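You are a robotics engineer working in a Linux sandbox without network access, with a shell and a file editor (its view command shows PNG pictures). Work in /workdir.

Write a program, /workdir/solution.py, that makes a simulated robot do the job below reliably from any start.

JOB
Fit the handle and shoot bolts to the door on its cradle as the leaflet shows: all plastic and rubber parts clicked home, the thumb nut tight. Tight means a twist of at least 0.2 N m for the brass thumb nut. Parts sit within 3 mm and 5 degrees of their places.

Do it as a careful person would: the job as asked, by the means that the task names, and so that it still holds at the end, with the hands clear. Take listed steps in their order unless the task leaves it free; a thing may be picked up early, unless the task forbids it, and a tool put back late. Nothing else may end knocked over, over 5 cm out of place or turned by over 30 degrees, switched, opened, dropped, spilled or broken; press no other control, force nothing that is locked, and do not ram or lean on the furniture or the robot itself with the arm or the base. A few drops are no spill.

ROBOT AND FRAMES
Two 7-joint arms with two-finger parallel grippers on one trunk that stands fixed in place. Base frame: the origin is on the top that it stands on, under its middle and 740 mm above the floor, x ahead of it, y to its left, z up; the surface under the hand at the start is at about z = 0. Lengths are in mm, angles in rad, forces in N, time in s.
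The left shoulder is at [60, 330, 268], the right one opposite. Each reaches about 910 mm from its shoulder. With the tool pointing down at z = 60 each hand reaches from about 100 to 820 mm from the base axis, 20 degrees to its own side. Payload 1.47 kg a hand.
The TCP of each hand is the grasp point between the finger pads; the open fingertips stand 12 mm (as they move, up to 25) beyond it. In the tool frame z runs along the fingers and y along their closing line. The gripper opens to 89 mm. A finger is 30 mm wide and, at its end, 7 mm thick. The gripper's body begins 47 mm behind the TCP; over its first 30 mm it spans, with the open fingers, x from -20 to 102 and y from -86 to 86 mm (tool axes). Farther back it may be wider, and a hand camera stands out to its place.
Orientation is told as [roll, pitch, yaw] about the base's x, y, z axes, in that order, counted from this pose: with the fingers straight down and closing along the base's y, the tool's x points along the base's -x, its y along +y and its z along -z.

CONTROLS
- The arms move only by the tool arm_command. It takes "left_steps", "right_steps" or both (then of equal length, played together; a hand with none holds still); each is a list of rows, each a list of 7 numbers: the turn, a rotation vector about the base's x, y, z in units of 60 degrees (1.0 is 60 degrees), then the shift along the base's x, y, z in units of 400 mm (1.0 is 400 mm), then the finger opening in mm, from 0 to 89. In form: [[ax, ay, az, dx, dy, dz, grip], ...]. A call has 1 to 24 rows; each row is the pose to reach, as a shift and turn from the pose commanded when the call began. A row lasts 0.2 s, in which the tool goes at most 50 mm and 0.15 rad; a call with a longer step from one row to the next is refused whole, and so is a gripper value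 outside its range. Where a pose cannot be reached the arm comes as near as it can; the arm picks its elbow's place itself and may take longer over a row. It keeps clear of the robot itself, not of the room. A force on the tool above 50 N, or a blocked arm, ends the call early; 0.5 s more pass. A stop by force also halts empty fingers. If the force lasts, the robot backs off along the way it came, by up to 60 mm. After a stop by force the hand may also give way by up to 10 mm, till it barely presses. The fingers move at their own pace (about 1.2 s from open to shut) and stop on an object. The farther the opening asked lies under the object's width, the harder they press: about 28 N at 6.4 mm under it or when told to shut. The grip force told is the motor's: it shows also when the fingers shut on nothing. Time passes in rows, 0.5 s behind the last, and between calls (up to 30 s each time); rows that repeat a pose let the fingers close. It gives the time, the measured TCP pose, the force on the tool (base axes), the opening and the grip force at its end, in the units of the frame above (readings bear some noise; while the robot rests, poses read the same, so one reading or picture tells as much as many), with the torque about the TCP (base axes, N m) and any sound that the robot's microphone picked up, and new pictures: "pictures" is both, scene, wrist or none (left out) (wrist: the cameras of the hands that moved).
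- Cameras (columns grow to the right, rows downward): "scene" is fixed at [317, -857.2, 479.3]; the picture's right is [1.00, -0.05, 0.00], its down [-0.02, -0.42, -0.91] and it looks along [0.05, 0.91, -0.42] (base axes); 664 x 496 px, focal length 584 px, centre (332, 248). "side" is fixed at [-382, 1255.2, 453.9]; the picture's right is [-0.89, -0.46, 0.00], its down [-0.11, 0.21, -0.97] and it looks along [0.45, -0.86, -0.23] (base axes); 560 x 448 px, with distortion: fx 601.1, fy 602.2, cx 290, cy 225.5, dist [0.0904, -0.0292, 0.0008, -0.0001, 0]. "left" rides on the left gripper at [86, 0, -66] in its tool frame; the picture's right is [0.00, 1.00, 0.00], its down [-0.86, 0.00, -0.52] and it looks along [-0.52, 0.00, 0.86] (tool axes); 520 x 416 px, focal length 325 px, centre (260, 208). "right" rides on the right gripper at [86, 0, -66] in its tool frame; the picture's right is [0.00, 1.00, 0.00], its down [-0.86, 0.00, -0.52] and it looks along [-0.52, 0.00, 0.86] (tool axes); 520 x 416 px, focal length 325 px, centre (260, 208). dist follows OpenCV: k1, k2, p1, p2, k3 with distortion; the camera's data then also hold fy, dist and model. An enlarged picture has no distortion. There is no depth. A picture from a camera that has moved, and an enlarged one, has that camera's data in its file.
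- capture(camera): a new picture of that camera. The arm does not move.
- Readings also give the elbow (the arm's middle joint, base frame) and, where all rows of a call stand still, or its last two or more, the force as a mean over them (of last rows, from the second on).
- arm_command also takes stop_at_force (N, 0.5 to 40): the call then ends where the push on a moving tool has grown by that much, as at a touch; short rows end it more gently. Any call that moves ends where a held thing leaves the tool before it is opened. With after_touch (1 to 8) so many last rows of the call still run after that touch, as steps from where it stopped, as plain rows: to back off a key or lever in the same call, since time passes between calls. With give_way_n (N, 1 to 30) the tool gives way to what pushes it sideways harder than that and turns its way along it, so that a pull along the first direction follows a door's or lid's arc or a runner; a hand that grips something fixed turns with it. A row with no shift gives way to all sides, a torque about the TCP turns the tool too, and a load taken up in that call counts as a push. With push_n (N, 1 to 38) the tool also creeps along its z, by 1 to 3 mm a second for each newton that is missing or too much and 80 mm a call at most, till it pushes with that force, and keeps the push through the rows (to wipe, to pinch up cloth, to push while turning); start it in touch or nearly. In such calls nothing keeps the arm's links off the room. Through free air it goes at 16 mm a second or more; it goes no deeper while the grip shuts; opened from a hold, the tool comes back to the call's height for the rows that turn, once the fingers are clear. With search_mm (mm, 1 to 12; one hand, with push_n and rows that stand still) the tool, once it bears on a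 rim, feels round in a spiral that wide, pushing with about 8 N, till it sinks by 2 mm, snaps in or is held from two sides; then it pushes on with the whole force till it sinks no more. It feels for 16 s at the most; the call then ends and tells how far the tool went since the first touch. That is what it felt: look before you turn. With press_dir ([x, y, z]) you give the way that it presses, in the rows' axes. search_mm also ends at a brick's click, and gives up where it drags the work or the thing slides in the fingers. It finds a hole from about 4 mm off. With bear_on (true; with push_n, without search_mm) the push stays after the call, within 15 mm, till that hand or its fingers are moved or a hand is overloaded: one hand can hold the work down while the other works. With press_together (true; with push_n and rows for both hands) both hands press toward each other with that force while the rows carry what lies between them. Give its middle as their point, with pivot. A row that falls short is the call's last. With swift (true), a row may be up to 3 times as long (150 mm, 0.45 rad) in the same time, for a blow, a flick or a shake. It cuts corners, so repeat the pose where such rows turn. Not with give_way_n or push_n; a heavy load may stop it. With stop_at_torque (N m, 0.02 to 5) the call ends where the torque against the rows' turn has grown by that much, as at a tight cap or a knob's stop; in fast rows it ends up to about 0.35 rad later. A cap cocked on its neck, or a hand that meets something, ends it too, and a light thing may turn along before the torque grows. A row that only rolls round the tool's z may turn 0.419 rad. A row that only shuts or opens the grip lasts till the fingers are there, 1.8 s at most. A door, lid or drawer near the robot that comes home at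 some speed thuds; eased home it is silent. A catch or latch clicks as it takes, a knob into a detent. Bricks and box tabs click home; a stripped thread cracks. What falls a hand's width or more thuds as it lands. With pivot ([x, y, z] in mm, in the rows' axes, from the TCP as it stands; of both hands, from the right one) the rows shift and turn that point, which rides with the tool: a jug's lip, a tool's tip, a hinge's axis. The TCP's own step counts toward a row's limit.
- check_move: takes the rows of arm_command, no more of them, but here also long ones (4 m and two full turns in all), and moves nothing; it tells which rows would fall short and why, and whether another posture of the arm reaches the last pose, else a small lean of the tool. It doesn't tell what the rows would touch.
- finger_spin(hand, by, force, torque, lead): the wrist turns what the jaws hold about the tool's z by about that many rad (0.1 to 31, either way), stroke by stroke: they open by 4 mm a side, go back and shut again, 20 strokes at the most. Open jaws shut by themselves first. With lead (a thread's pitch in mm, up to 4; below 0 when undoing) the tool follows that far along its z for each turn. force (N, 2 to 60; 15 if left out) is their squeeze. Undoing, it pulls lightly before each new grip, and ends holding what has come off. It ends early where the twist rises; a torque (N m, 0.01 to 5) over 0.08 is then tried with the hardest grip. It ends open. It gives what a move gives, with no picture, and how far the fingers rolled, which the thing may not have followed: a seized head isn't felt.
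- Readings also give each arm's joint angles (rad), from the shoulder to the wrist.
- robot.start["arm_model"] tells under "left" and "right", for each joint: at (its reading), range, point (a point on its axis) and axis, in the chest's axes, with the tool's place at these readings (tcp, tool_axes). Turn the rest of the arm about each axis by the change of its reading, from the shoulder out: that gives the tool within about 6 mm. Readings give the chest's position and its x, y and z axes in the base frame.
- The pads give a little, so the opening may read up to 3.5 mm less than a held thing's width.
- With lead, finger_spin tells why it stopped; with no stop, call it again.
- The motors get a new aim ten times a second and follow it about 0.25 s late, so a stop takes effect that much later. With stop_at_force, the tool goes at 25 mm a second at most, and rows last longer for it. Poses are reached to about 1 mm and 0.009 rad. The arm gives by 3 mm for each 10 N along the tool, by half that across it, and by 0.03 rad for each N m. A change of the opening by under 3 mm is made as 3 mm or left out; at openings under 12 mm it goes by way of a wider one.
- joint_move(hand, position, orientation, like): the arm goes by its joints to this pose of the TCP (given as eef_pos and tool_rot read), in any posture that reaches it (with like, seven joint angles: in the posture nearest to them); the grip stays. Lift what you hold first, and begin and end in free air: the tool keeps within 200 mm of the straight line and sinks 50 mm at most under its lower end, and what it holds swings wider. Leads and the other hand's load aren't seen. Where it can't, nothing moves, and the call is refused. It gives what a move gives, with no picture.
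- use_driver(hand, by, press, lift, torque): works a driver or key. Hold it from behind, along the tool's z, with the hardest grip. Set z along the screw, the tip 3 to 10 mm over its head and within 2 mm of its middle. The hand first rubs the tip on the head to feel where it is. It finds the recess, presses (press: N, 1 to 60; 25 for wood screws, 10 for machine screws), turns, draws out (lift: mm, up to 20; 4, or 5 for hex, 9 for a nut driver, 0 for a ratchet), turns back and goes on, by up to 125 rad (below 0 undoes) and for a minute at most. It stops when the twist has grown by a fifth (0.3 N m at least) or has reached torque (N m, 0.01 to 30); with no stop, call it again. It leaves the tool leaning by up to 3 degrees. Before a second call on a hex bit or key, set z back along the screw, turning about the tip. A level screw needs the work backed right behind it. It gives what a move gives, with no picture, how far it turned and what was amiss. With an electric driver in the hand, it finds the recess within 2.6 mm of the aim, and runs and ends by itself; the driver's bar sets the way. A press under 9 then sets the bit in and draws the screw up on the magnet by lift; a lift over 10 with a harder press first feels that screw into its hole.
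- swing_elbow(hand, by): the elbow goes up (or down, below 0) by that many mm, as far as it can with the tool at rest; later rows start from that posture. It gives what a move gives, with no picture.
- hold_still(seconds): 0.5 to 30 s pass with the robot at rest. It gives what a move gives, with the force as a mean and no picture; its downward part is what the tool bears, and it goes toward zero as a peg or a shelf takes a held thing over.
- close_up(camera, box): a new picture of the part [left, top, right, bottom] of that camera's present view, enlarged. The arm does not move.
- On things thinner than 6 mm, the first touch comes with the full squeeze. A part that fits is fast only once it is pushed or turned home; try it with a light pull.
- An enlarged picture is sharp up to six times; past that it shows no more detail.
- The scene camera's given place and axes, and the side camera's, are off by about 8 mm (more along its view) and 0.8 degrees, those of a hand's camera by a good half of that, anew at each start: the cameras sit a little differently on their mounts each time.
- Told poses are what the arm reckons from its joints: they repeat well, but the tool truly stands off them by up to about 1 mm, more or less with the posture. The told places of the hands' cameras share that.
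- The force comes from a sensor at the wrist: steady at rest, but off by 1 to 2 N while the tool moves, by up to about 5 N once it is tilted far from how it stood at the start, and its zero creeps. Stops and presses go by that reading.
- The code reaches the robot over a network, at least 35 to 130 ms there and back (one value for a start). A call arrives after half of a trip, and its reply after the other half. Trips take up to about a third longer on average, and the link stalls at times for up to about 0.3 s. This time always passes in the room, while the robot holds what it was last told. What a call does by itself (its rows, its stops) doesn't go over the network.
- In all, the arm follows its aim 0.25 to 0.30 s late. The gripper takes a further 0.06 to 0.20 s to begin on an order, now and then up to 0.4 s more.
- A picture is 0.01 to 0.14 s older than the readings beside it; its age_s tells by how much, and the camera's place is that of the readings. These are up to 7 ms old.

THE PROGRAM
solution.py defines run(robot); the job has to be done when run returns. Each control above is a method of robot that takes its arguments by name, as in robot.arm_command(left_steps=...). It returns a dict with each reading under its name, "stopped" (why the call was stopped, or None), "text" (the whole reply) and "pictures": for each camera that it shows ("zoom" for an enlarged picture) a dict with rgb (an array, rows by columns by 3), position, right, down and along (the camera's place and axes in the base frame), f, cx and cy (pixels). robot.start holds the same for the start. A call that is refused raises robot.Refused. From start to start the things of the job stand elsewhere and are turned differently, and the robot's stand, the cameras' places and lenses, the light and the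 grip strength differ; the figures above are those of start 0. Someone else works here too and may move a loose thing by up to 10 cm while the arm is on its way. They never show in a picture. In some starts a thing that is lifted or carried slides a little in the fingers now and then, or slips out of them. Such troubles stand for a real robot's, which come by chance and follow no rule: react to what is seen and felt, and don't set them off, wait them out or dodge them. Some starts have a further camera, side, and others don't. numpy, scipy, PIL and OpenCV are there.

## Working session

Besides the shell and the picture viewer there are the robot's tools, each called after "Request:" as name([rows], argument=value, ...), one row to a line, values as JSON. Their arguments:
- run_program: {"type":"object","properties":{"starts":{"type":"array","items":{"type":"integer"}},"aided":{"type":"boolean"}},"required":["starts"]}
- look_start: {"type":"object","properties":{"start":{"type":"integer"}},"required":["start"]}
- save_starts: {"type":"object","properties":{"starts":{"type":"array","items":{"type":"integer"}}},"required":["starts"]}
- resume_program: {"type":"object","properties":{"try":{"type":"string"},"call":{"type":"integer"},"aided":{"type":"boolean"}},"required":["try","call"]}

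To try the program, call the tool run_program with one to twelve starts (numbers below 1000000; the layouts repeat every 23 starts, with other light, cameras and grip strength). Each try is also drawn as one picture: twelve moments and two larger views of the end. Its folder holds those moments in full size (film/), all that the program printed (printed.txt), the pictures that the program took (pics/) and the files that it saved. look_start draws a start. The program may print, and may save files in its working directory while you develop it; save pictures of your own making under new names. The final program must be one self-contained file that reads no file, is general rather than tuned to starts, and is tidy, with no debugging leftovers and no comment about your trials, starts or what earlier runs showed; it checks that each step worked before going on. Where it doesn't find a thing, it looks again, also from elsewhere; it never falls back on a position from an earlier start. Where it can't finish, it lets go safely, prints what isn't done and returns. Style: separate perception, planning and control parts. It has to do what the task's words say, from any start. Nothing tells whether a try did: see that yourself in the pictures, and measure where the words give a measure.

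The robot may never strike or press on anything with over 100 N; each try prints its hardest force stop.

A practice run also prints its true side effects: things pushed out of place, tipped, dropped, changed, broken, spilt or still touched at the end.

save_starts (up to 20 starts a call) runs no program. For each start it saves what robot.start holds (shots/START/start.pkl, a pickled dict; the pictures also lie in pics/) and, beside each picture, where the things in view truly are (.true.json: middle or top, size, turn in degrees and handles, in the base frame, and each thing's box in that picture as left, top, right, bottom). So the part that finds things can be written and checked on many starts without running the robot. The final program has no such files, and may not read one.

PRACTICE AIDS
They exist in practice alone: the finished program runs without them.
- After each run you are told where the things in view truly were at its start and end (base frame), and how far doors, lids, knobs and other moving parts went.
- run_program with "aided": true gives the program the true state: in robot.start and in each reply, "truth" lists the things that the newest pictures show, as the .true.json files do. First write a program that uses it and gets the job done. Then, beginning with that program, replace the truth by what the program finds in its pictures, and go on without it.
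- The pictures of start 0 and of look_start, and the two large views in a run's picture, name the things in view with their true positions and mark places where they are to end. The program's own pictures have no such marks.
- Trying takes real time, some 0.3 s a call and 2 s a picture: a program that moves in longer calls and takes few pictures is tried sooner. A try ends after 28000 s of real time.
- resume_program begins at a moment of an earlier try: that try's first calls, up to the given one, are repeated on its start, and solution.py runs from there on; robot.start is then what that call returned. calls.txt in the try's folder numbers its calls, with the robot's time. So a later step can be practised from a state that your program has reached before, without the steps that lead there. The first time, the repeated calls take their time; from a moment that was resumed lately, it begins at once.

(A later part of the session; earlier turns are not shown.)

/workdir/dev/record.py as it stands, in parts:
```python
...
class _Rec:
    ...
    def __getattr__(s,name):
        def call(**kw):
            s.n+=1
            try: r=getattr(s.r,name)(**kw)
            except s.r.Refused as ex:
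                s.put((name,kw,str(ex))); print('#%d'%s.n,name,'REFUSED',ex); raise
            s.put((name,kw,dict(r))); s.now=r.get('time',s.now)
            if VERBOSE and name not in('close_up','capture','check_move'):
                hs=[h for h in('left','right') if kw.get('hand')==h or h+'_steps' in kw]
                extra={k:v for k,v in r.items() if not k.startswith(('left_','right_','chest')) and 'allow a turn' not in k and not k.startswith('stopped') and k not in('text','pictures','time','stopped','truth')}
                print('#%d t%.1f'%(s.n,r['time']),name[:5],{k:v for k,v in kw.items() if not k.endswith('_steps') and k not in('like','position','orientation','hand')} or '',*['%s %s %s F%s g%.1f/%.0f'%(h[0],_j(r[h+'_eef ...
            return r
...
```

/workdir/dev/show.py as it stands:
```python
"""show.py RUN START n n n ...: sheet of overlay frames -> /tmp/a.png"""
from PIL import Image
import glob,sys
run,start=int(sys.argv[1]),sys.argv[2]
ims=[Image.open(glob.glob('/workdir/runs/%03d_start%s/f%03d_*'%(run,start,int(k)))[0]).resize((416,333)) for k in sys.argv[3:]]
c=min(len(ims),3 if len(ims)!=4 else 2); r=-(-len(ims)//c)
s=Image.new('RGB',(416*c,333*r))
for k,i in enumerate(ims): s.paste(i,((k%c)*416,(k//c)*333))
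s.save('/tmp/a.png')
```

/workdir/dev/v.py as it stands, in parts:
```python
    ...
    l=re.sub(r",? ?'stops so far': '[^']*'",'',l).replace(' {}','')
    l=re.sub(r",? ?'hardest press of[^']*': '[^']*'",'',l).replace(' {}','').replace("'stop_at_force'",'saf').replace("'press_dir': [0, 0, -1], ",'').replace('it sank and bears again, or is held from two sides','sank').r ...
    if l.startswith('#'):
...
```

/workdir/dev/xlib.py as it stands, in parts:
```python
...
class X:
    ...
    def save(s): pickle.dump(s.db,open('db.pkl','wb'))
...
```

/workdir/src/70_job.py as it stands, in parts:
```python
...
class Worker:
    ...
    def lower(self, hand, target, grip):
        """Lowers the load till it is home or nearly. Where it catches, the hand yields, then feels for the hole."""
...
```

View /tmp/a.png

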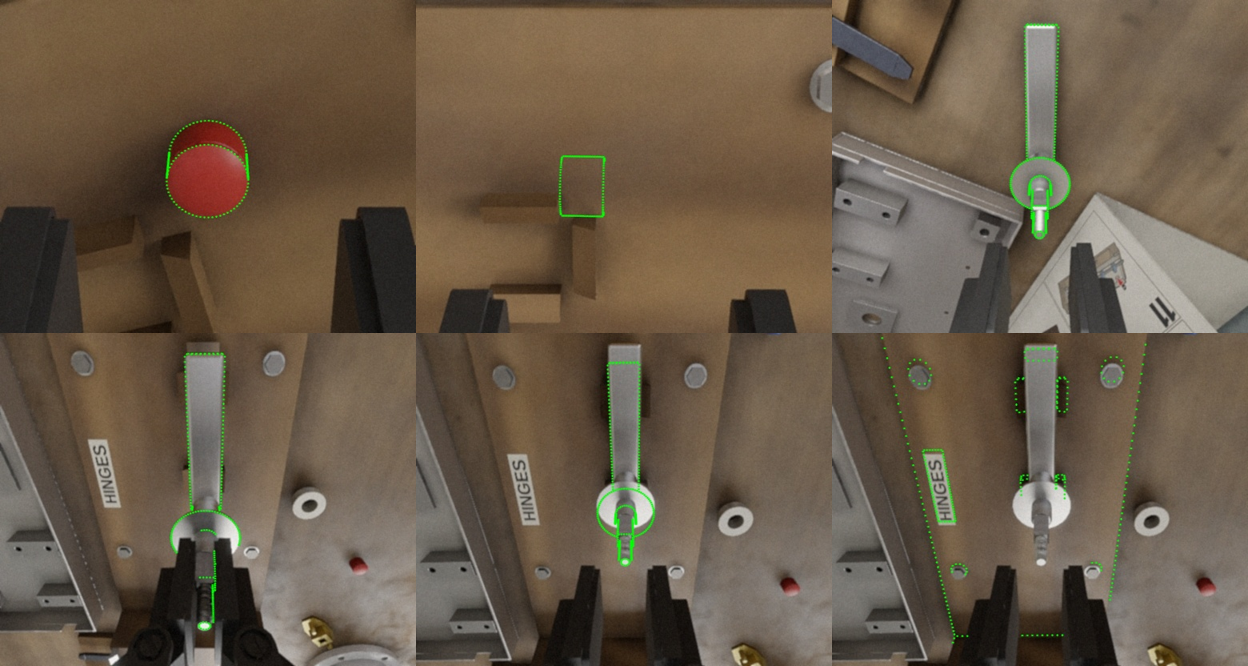

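```bash
cd /workdir && for r in 020_start0 020_start1 021_start0 021_start4 025_start0 025_start4 027_start1 027_start4 028_start2 028_start7 028_start10; do echo $r; awk '/== fit_parts handle|== fit_part handle/{f=1} /done: put the handle/{f=0} f' runs/$r/out.txt | awk '/pose_in_hand/{g=1} g' | grep -E "pose_in_hand|seat shift|stop_at_force': 3|push_n|  > fit.*share" | sed -E "s/'press_dir': \[0, 0, -1\], //; s/\{'stop_at_force': 3\}//; s/ f[0-9]+_\w+//; s/stopped in row//; s/\(\w+ hand\)//; s/arm_c//; s/ -?0\.[0-9]+,-?0\.[0-9]+,-?[0-9.]+ F/ F/; s/'the \w+ tool went since the first touch'//" | cut -c1-135 | head -9; done
```

```text
020_start0
  > pose_in_hand [259.1 126.1 47.5 y-90.2 t0.3] = Fit([263.4 126.0 40.4 y-90.2 t1.1] s0.65 n293) share (0.55) misfit 9.1
  > pose_in_hand [259.6 124.9 48.6 y-90.3 t0.2] = Fit([259.3 124.8 48.6 y-90.3 t0.3] s0.61 n292) share (0.64) misfit 0.5
  seat shift [ 1.26 -1.12  0.  ]
#90 t131.1   l 255.7,123.7,99.1 F0.6,0.2,-0.4 g8.0/28 STOP 9 : F 
  seat shift [ 1.71 -1.09  0.  ]
020_start1
  > pose_in_hand [259.1 -174.5 47.6 y-89.7 t0.3] = Fit([260.1 -174.3 47.5 y-89.2 t1.1] s0.39 n283) share (0.45) misfit 2.3
  seat shift [-0.14  1.84  0.  ]
#66 t114.0   l 257.5,-174.0,92.2 F0.4,-1.2,-2.2 g8.0/27 STOP 8 : F 
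  seat shift [0.09 1.15 0.  ]
021_start0
  > pose_in_hand [259.0 125.4 46.2 y-90.3 t0.2] = Fit([264.5 125.2 38.4 y-90.1 t0.1] s0.63 n292) share (0.60) misfit 9.8
  > pose_in_hand [258.5 124.5 46.6 y-90.1 t0.1] = Fit([258.4 124.5 46.6 y-90.1 t0.4] s0.62 n293) share (0.62) misfit 0.4
  seat shift [ 1.44 -0.93  0.  ]
#96 t146.4   l 256.3,123.7,99.2 F0.7,-0.1,-0.4 g8.0/28 STOP 8 : F 
  seat shift [ 1.26 -1.1   0.  ]
021_start4
  > pose_in_hand [259.4 -374.2 47.5 y-89.6 t0.0] = Fit([259.2 -374.0 47.6 y-89.7 t0.1] s0.57 n322) share (0.44) misfit 0.4
  seat shift [-0.35  0.13  0.  ]
#107 t178.0   r 261.9,-375.4,91.8 F0.7,-0.8,-1.8 g8.1/28 STOP 9 : F 
  seat shift [-0.3   0.01  0.  ]
025_start0
  > pose_in_hand [259.9 123.6 45.5 y-89.5 t0.2] = Fit([260.1 123.3 45.5 y-89.2 t0.1] s0.67 n321) share (0.66) misfit 0.7
  seat shift [-0.16  0.77  0.  ]
#87 t131.5   l 261.7,124.8,96.9 F0.4,0.0,-2.1 g8.0/29 STOP 8 : F 
#88 t132.9  {'push_n': 6, 'give_way_n': 1.5} l 261.1,126.7,93.7 F1.0,-1.8,-0.9 g8.0/28  
#90 t134.8   l 261.2,126.4,91.3 F0.6,-1.3,-2.3 g8.0/28 STOP 1 : F 
  > fit [260.3 124.4 12.0 y-90.0 t0.0] = Fit([261.6 123.5 12.1 y-89.6 t0.1] s0.69 n387) share (0.79) misfit 2.0
  seat shift [ 0.9  -0.52  0.  ]
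025_start4
027_start1
  > pose_in_hand [260.4 -174.6 47.7 y-89.7 t0.3] = Fit([262.0 -173.4 47.9 y-89.2 t0.8] s0.52 n288) share (0.64) misfit 2.9
  seat shift [-0.2   1.66  0.  ]
#70 t116.0   l 258.0,-174.6,90.8 F0.3,0.1,-2.0 g8.0/27 STOP 9 : F 
  > fit [259.9 -173.0 12.0 y-89.9 t0.0] = Fit([260.0 -172.6 12.0 y-89.6 t0.2] s0.72 n371) share (0.85) misfit 0.7
  seat shift [0.01 1.6  0.  ]
027_start4
  > pose_in_hand [259.3 -374.2 48.0 y-89.7 t0.3] = Fit([259.8 -373.7 47.8 y-89.6 t0.2] s0.55 n326) share (0.45) misfit 1.1
  seat shift [-0.13 -0.72  0.  ]
#102 t168.1   r 263.4,-374.6,90.7 F-0.2,-1.0,0.3 g8.1/28 STOP 9 : F 
  > fit [259.6 -374.5 12.0 y-89.9 t0.0] = Fit([259.2 -375.0 12.0 y-90.0 t0.2] s0.71 n383) share (0.85) misfit 0.8
  seat shift [-0.5  -1.25  0.  ]
028_start2
  > pose_in_hand [260.0 25.0 46.6 y-90.1 t0.4] = Fit([259.8 25.3 46.6 y-90.2 t0.6] s0.66 n294) share (0.60) misfit 0.6
  seat shift [-0.03  0.58  0.  ]
#74 t120.4   l 258.3,24.9,104.9 F0.1,-0.4,-1.8 g8.0/28  
#75 t122.0   l 259.5,25.6,95.8 F0.1,-0.5,-1.9 g8.0/28 STOP 4 : F 
#76 t123.6  {'push_n': 6, 'give_way_n': 1.5} l 259.6,26.7,93.9 F0.5,1.7,2.3 g8.0/28  
#78 t125.5   l 259.5,26.2,90.7 F0.0,-1.0,-1.7 g8.0/28 STOP 1 : F 
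  > fit [259.2 25.2 12.0 y-90.0 t0.0] = Fit([258.8 25.7 12.0 y-89.6 t0.1] s0.73 n370) share (0.85) misfit 0.8
  seat shift [-0.26  0.43  0.  ]
028_start7
  > pose_in_hand [260.9 124.7 45.6 y-89.8 t0.2] = Fit([259.9 124.6 45.2 y-89.3 t0.1] s0.60 n321) share (0.73) misfit 1.2
  seat shift [-1.36 -0.59  0.  ]
#195 t321.1   l 273.3,124.3,104.8 F0.6,0.3,-1.9 g8.1/28  
#196 t322.6   l 273.7,125.3,95.9 F0.6,0.0,-1.7 g8.1/28 STOP 4 : F 
#197 t324.1  {'push_n': 6, 'give_way_n': 1.5} l 273.5,126.7,93.0 F1.7,-0.5,-1.6 g8.1/28  
  > fit [258.7 125.3 12.0 y-89.9 t0.0] = Fit([258.7 125.5 12.0 y-89.4 t0.0] s0.67 n357) share (0.83) misfit 0.7
  seat shift [-1.32 -0.81  0.  ]
028_start10
  > pose_in_hand [260.8 -373.3 47.6 y-90.1 t0.4] = Fit([262.8 -372.7 46.4 y-90.2 t0.9] s0.58 n329) share (0.47) misfit 2.9
  seat shift [-1.1  -0.37  0.  ]
#80 t144.1   r 261.9,-374.1,106.6 F-0.2,0.2,-1.6 g8.1/28  
#81 t145.8   r 262.5,-374.4,94.1 F0.3,-0.3,-1.2 g8.1/28 STOP 4 : F 
#82 t147.2  {'push_n': 6, 'give_way_n': 1.5} r 262.9,-374.2,94.2 F-0.7,0.0,4.8 g8.1/28  
#84 t149.1   r 263.6,-374.5,94.2 F-0.6,0.3,0.4 g8.1/28 STOP 1 : F 
#85 t166.1  {'push_n': 8, 'search_mm': 3} r 264.9,-371.5,93.2 F-2.8,-4.3,8.2 g8.5/28  {: [1.0, 2.8, -1.0]}
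  > fit [259.1 -374.1 12.0 y-89.8 t0.0] = Fit([259.3 -373.6 12.0 y-89.5 t0.3] s0.74 n388) share (0.83) misfit 0.9
  seat shift [-1.02 -0.38  0.  ]
```

```bash
cd /workdir && python dev/v.py 28 10 378 530 1 | grep -v "^  > fit\|seat shift" | cut -c1-190 | head -60; python -c "
from PIL import Image
import glob
print(sorted(glob.glob('runs/028_start10/film/*'))[-4:])
im=Image.open('runs/028_start10/film.png'); print(im.size)"
```

```text
  > pose_from_one Fit([170.2 -544.9 0.0 y0.0 t0.2] s0.87 n130) f115 share (0.92) misfit 0.7
  < journey (4.50 Grip(r [164.2 -545.0 29.1 y0.0 t170.2] w14/30 room1.5 hold[-0.0, -10.4, 3.8]) Grip(r [234.3 -372.1 105.6 y-14.8 t170.0] w14/23 room4.0 hold[-0.0, -10.4, 3.8] -> [240.0 -373
387 == recover right
388 the clip is not where it was seen
388 == inspect clip@[170.2 -544.9 0.0 y0.0 t0.2]
  > pose_from_one Fit([169.9 -544.8 0.0 y0.0 t0.1] s0.86 n114) f117 share (0.97) misfit 0.3
  > pose_from_two Fit([170.5 -544.7 2.1 y14.9 t0.1] s0.87 n265) f118 f119 share (0.97 0.90) misfit 2.2
  < journey (4.65 Grip(r [162.7 -544.7 32.4 y179.9 t170.1] w14/30 room4.9 hold[0.0, 12.2, 5.1]) Grip(r [232.6 -375.6 106.9 y-164.8 t170.0] w14/23 room5.4 hold[0.0, 12.2, 5.1] -> [240.0 -373.
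  > pose_in_hand Fit([239.2 -372.5 106.7 y105.4 t0.2] s0.68 n103) f121 share (0.81) misfit 1.3
#261 t410.3 arm_c {saf: 3} r 235.5,-377.2,114.5 0.002,0.175,0.265 F-0.4,0.1,-0.1 g14.0/28 STOP 3 (right hand): F
#262 t411.7 arm_c {'push_n': 6, 'give_way_n': 1.5} r 233.6,-377.7,111.2 0.002,0.173,0.265 F-0.2,0.3,-0.4 g14.0/28
#264 t413.7 arm_c {saf: 3} r 233.3,-377.4,108.2 0.0,0.173,0.265 F-0.6,0.1,1.0 g14.0/28 STOP 2 (right hand): F
416 == press clip@[241.2 -374.2 75.9 y105.4 t0.2] B[240.9 -374.4 74.0 y0.2 t0.0]
416   < touch (right [240.9 -374.4 110.6 y-135.0 t180.0]) 0.1s
#271 t423.9 arm_c {'push_n': 13, 'give_way_n': 2} r 241.2,-374.8,109.9 0.003,-0.004,0.785 F-3.3,-0.3,12.1 g0.0/22  {'heard': 'snap'}
426 == inspect clip@[465.6 -555.9 0.0 y-0.0 t0.1]
  > pose_from_one Fit([465.0 -556.6 0.0 y-0.0 t0.1] s0.87 n96) f125 share (0.90) misfit 1.0
  < journey (2.42 Grip(r [467.0 -564.3 27.7 y-75.0 t179.9] w14/30 room2.0 hold[0.0, 8.0, 2.0]) Grip(r [288.0 -373.1 104.2 y0.2 t180.0] w14/23 room4.5 hold[0.0, 8.0, 2.0] -> [280.0 -373.2 76.
  > pose_in_hand Fit([280.7 -372.9 106.2 y-89.9 t0.7] s0.77 n72) f127 share (0.92) misfit 0.6
#287 t443.1 arm_c {saf: 3} r 288.6,-374.3,110.3 0.0,-0.005,-3.138 F0.2,0.1,0.0 g13.7/28 STOP 3 (right hand): F
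#288 t444.5 arm_c {'push_n': 6, 'give_way_n': 1.5} r 289.7,-374.5,109.9 0.0,-0.005,-3.138 F-1.2,0.1,6.1 g13.7/28
#290 t446.4 arm_c {saf: 3} r 290.7,-374.5,110.1 0.0,-0.005,-3.138 F-0.2,0.1,0.8 g13.7/27 STOP 2 (right hand): F
#291 t463.6 arm_c {'push_n': 8, 'search_mm': 3} r 290.6,-374.1,108.7 0.002,0.003,3.122 F0.6,0.7,8.7 g13.7/28  {'the right tool went since the first touch': [-0.7, 0.7, -1.1]}
#293 t465.5 arm_c {saf: 3} r 290.9,-374.2,109.0 -0.002,-0.004,3.138 F-0.6,0.2,1.2 g13.7/28 STOP 2 (right hand): F
#294 t482.7 arm_c {'push_n': 8, 'search_mm': 3} r 292.2,-373.1,107.6 0.004,-0.002,3.128 F0.0,-3.0,7.3 g13.7/28  {'the right tool went since the first touch': [0.2, 1.0, -0.9]}
#296 t484.6 arm_c {saf: 3} r 292.8,-372.7,107.7 0.003,-0.003,-3.138 F-1.0,0.1,1.2 g13.7/28 STOP 2 (right hand): F
485   < lower False 0.1s
  > pose_in_hand Fit([278.7 -372.9 108.4 y-89.9 t18.2] s0.78 n72) f129 share (0.91) misfit 4.9
  < placement None 0.0s
  < placement None 0.0s
  < placement Grip(r [436.5 -374.9 32.5 y75.0 t161.8] w14/23 room4.0 hold[0.2, 9.2, 3.1]) 0.2s
  > pose_in_hand Fit([436.7 -375.7 28.5 y-15.2 t0.2] s0.82 n72) f130 share (0.98) misfit 1.4
  < journey (2.58 Grip(r [438.8 -369.9 27.8 y75.0 t179.8] w14/30 room2.0 hold[-0.0, 8.0, 2.0]) Grip(r [288.0 -373.1 104.2 y0.2 t180.0] w14/23 room4.5 hold[0.0, 8.0, 2.0] -> [280.0 -373.2 76.
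  > pose_in_hand Fit([279.5 -372.5 108.3 y-89.9 t0.2] s0.66 n73) f133 share (1.00) misfit 1.0
#322 t512.4 arm_c {saf: 3} r 288.7,-373.0,103.2 0.002,-0.002,-3.14 F-0.7,0.2,1.2 g13.7/28 STOP 4 (right hand): F
515 == press clip@[279.6 -372.8 75.8 y-89.8 t0.1] B[279.8 -373.4 74.0 y0.2 t0.0]
515   < touch (right [283.8 -373.4 110.6 y-0.0 t180.0]) 0.1s
#329 t521.5 arm_c {'push_n': 13, 'give_way_n': 2} r 285.4,-374.1,110.6 0.0,-0.002,-3.14 F-0.9,0.5,11.5 g0.0/22
#330 t523.4 arm_c {'push_n': 25, 'give_way_n': 2} r 285.7,-374.1,109.4 0.005,-0.01,-3.141 F-1.6,-1.1,23.2 g0.0/22  {'heard': 'snap'}
525 done: click the clips home
525 == fit_parts guide (B[239.9 -303.8 70.2 y0.2 t0.0] B[239.7 -233.8 70.2 y0.2 t0.0] B[280.4 -443.7 70.2 y0.2 t0.0] B[280.6
525 == inspect guide@[130.7 -812.7 7.0 y53.1 t90.0]
  > pose_from_one Fit([131.4 -810.6 7.0 y53.2 t90.1] s0.78 n254) f137 share (0.94) misfit 2.2
  < journey (13.85 Grip(r [114.3 -797.8 29.6 y143.2 t154.9] w38/54 room1.5 hold[-0.0, -0.1, 10.9]) Grip(r [230.0 -711.9 39.3 y90.2 t115.0] w38/47 room1.6 hold[-0.0, -0.1, 10.9] -> [229.9 -68
['runs/028_start10/film/08_638s.png', 'runs/028_start10/film/09_891s.png', 'runs/028_start10/film/10_1029s.png', 'runs/028_start10/film/11_1204s.png']
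(1280, 1000)
```

```bash
cd /workdir && python dev/show.py 28 10 116 127 128 129 133 134; grep -h "f116\|f128\|f134" -A1 runs/028_start10/out.txt | cut -c1-200; python -c "
from PIL import Image
im=Image.open('runs/028_start10/film.png'); im.crop((0,500,1280,1000)).save('/tmp/b.png')"
```

```text
  > fit [170.2 -544.9 0.0 y-90.0 t0.2] = Fit([170.2 -544.9 0.0 y-90.0 t0.2] s0.00 n0) f116_fit share (0.00) misfit 0.0
== recover right
--
  > fit [260.0 -373.4 66.2 y-179.4 t0.1] = Fit([260.1 -374.7 66.2 y-179.6 t0.1] s0.78 n141) f128_fit share (0.83) misfit 1.5
  seat shift [ 0.08 -1.44  0.  ]
--
  > fit [260.0 -373.4 66.2 y-179.4 t0.1] = Fit([259.1 -373.5 66.3 y-178.4 t0.1] s0.65 n140) f134_fit share (0.89) misfit 1.2
  seat shift [-0.91  0.24  0.  ]
```

View /tmp/a.png

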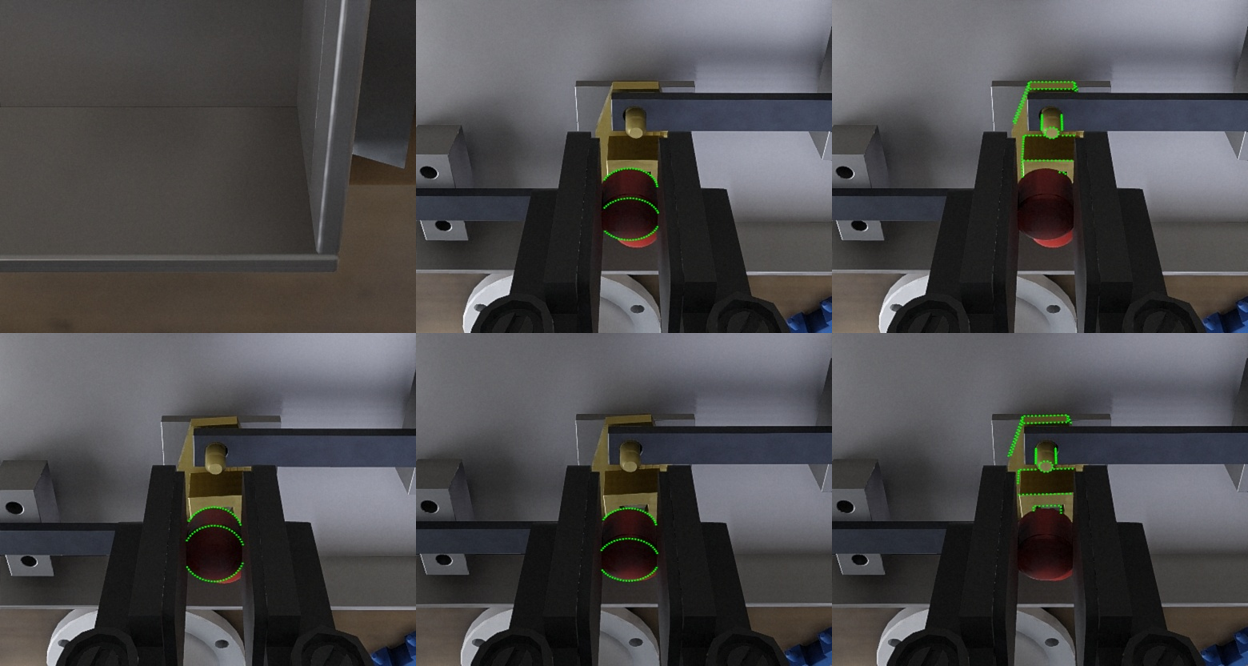

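View /tmp/b.png

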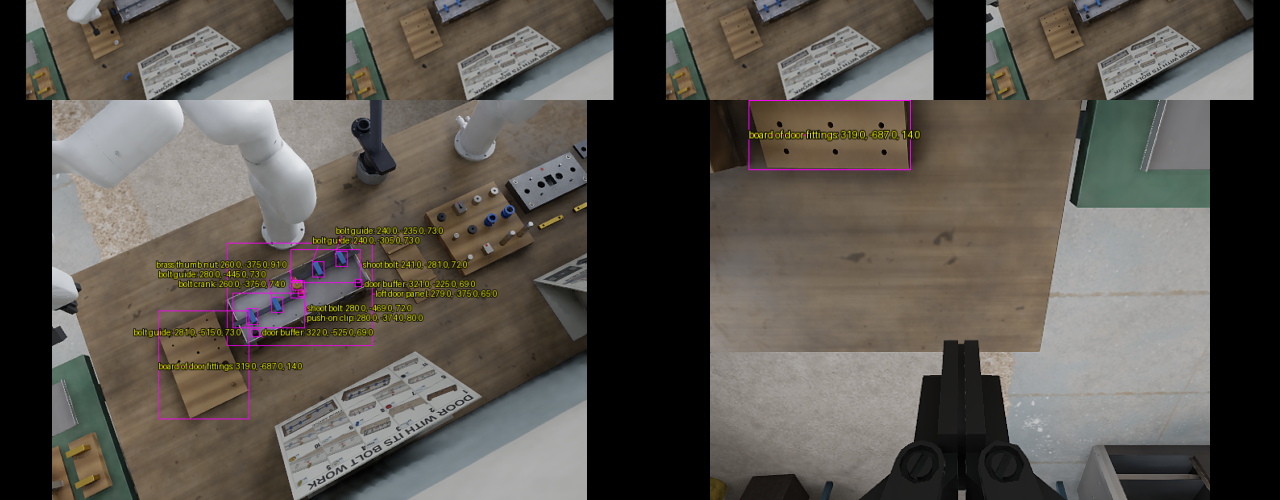

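```bash
cd /workdir && cat > dev/desc.py <<'EOF'
"""desc.py RUN: lateral error of the told pose at each stage of lower(), as outward/sideways from the shoulder"""
import sys,re,glob,numpy as np
for fn in sorted(glob.glob('/workdir/runs/%03d_start*/out.txt'%int(sys.argv[1]))):
    print(fn[14:-8]); cur=None
    for l in open(fn):
        m=re.match(r'== pick (.*?)@',l)
        if m: kind=m.group(1)
        m=re.match(r'== lower (\w+) \[(\S+) (\S+) (\S+) y\S+ t(\S+)\]',l)
        if m:
            cur=np.array(m.groups()[1:4],float); o=cur[:2]-(60,330 if m.group(1)=='left' else -330); r=np.linalg.norm(o); o/=r; s=np.array([-o[1],o[0]]); row='  %-6s %s r%3.0f t%3.0f'%(kind[-6:],m.group(1)[0],r,float(m.group(5))); n=0
            continue
        if cur is not None:
            m=re.match(r'#\d+ t([\d.]+) \S+ (.*?)\b[lr] (-?[\d.]+),(-?[\d.]+),(-?[\d.]+) ',l)
            if m:
                d=np.array(m.groups()[2:5],float)-cur; n+=1
                if n<=6: row+=' |%s%4.1f %4.1f %4.1f'%('S' if 'search' in l else 'P' if 'push_n' in l else '!' if 'STOP' in l else ' ',d[:2]@o,d[:2]@s,d[2])
            elif l.startswith('  < lower'):
                if 'False' in l or len(sys.argv)>2 or n>3: print(row,'' if 'True' in l else 'FAIL')
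                cur=None
EOF
python dev/desc.py 28 all | cut -c1-140 | head -48
```

```text
028_start10
  handle r r207 t169 | -0.8 -0.1 23.1 | -0.1 -0.1 14.2 |! 0.6 -0.3  1.7 |P 0.9 -0.0  1.8 |  1.7 -0.1  1.9 |! 1.7 -0.1  1.8 
  bush   r r202 t170 |  0.2  0.2 56.3 |  0.2  0.0 46.8 |  0.2 -0.2 -0.4 
  crank  r r210 t162 |  0.3  0.4 44.4 |  0.1 -0.4 37.3 |! 0.2 -0.6 15.5 |P 0.4 -0.2  8.2 |  0.3 -0.2  8.2 |!-0.1  0.3  0.7 
  t bolt r r181 t161 | -0.2  0.1 20.7 |  0.5 -0.2 11.6 |  0.2  0.2 -1.6 
  t bolt r r245 t180 | -0.4  0.2 21.0 |  0.7  0.3 12.5 |  0.2 -0.9 -1.6 
  clip   r r181 t170 | -0.9 -0.4 18.3 |  0.7  0.3 10.5 |! 0.4  0.3  7.6 |P-1.3 -0.7  4.3 | -1.3 -0.7  4.4 |!-1.6 -0.4  1.3 
  clip   r r232 t180 | -0.2 -0.5 18.6 |  1.0  0.6 10.2 |! 0.6  0.7  5.8 |P 1.7  0.7  5.4 |  1.8  0.8  5.8 |! 2.7  0.9  5.6 FAIL
  clip   r r379 t162 | -0.5  0.9 12.2 | -0.2 -0.1  3.9 |  0.7 -0.4 -3.9 
  clip   r r232 t180 | -0.5 -0.9 20.1 |  0.5  0.4 12.6 |! 0.8  0.4 -0.3 
   guide r r419 t116 |  0.1 -0.2 16.5 | -0.3 -0.1  8.1 |  0.1  0.4 -0.4 
   guide r r186 t168 | -0.5  0.5 22.2 |  0.4 -0.5 14.5 |! 0.2 -0.3 -0.5 
   guide r r418 t116 |  0.5  0.2 17.4 | -0.1  0.0  6.8 | -0.3 -0.4 -0.4 
   guide r r207 t168 |  0.2 -0.0 22.4 | -0.2  0.1 13.7 |! 0.1 -0.0 -0.9 
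   guide r r435 t159 |  0.0  0.8 13.8 | -0.6 -0.5  5.2 |! 0.2  0.8 -0.9 
   guide r r257 t155 |  0.2 -0.1 21.8 | -0.3  0.5 12.6 |! 0.6  0.5  5.9 |P 0.8  0.0  5.7 |  0.7  0.0  5.8 |! 1.6 -0.2  5.8 
   guide r r299 t155 |  0.5  0.3 23.0 |  0.8  0.0 12.9 |!-0.7 -0.4  6.0 |P 0.5 -0.5  6.1 |  0.5 -0.5  6.2 |! 0.5 -0.5  6.2 
  washer r r208 t171 | -0.6  0.2 28.2 |  0.1  0.0 19.0 |! 0.8  0.2 14.4 |P-0.3 -0.1  7.2 | -0.3 -0.1  7.3 |!-0.2 -0.2 -0.7 
  mb nut r r209 t170 | -0.4 -0.2 19.7 |  0.0  0.0 10.8 |! 0.2 -0.1 -0.9 
  buffer r r465 t155 | -0.5  0.9 16.2 |  0.4 -0.2  6.1 |  0.2 -0.3 -1.5 
  buffer r r325 t180 | -0.3 -0.6 18.2 |  0.1  0.2  9.0 |! 0.7 -0.2 -1.2 
  buffer r r477 t145 |  0.0 -0.1 16.2 |  0.1  0.1  6.3 |! 0.3  0.3  2.9 |P-0.3  0.8  0.2 | -0.3  0.8  0.2 
  buffer r r274 t179 |  1.0 -0.2 17.6 | -1.5 -0.2  7.5 |! 0.5 -0.2  3.9 |P-1.5 -0.6  1.9 | -1.5 -0.6  1.8 |!-1.4 -0.4 -1.4 
028_start2
  handle l r364 t180 | -0.3  0.2 22.8 | -0.1 -0.7 13.7 |!-0.0  0.7  4.6 |P-0.9  1.4  2.7 | -0.7  1.2  2.2 |!-0.5  1.0 -0.5 
  bush   r r407 t180 | -0.7 -0.3 54.8 |  0.5 -0.2 46.6 |  0.3 -0.5 -1.3 
  crank  r r398 t180 | -0.5  0.3 43.9 | -0.2  0.3 35.2 |! 0.3 -0.5 -0.3 
  t bolt l r307 t167 | -0.0  0.3 21.9 |  0.1 -0.8 12.8 |  0.2  0.1 -0.7 
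  t bolt r r371 t160 | -0.8 -0.6 20.0 |  1.4  0.2 12.6 | -0.6 -0.1 -0.9 
  clip   r r395 t180 | -0.0  0.5 19.5 | -0.3 -0.8 11.3 |! 1.0  0.5 -0.8 
  clip   r r417 t155 | -0.7 -0.9 19.9 |  0.2 -0.1 11.2 |! 1.5  0.3  6.0 |P 1.5 -0.5  5.7 |  1.6  0.4  5.9 |! 1.9  0.2  5.9 
   guide r r294 t145 | -0.1 -0.1 20.8 | -0.3 -0.2 11.5 |!-0.5 -0.1 -0.6 
   guide r r462 t178 | -0.1 -0.4 22.5 | -0.1 -0.0 12.2 |! 0.4 -0.5  4.3 |P 0.4 -0.6 -0.2 |  0.6 -0.5 -0.2 
   guide r r480 t162 | -0.3  0.1 14.0 |  0.1  0.3  4.2 |! 0.6  0.2 -1.0 
   guide r r263 t154 |  0.1  0.2 16.8 | -0.2 -0.4  7.9 |! 0.1 -0.6  3.0 |P-1.0 -0.9  1.4 | -1.1 -1.0  1.4 
   guide r r527 t180 |  0.3 -0.5 21.4 |  0.0 -0.3 11.8 |!-0.7 -0.1  3.4 |P 0.1 -0.3 -1.3 |  0.2 -0.2 -1.2 
   guide r r455 t180 |  0.1  0.2 14.4 | -0.2  0.0  5.3 |!-0.1 -0.2 -0.6 
   guide r r374 t156 |  0.6 -0.3 20.7 |  0.2  0.6 11.7 |!-0.5 -0.5  5.1 |P 0.3  0.4  0.7 |  0.3  0.4  0.6 
   guide r r515 t166 | -0.5 -0.4 13.6 | -0.2 -0.2  4.8 |! 0.7  0.0 -0.4 
   guide r r319 t156 |  0.8 -0.4 21.9 | -0.4 -0.6 12.4 |! 0.0  0.6 -0.5 
  washer r r408 t180 | -0.2 -0.6 28.0 |  0.7  0.7 18.5 |! 1.0  0.3 14.8 |P 1.4  0.3 14.8 |  1.4  0.4 14.8 |! 1.8  0.4 14.9 FAIL
  washer r r407 t179 |  0.4 -0.0 27.5 | -0.4 -0.1 18.4 |! 0.3 -0.1 -1.2 
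  mb nut l r363 t170 | -0.4  0.7 18.0 |  0.2 -0.4  8.6 |! 0.4 -0.8  0.2 
  buffer l r551 t180 | -0.1 -0.1 13.7 | -0.5 -0.2  3.5 |  0.7 -0.3 -0.9 
  buffer l r290 t155 | -0.2  1.1 17.0 | -0.1 -0.4  8.5 |! 0.2 -0.6  3.3 |P-1.0 -0.9  1.9 | -1.1 -0.9  1.7 |!-1.3 -0.5 -1.4 
  buffer l r522 t180 | -0.1  0.0 17.6 |  0.3  0.1  8.9 |! 0.5 -0.4 -1.4 
  buffer r r454 t180 | -0.8  0.2 12.7 |  0.5 -0.1  3.6 | -0.2  0.1 -1.1 
  buffer r r557 t155 |  0.3  0.1 18.9 |  0.3 -0.6  9.6 |! 0.8 -0.6  5.4 |P 0.7 -0.5  5.3 |  1.2 -0.4  5.4 |! 1.1 -0.4  5.3 
```

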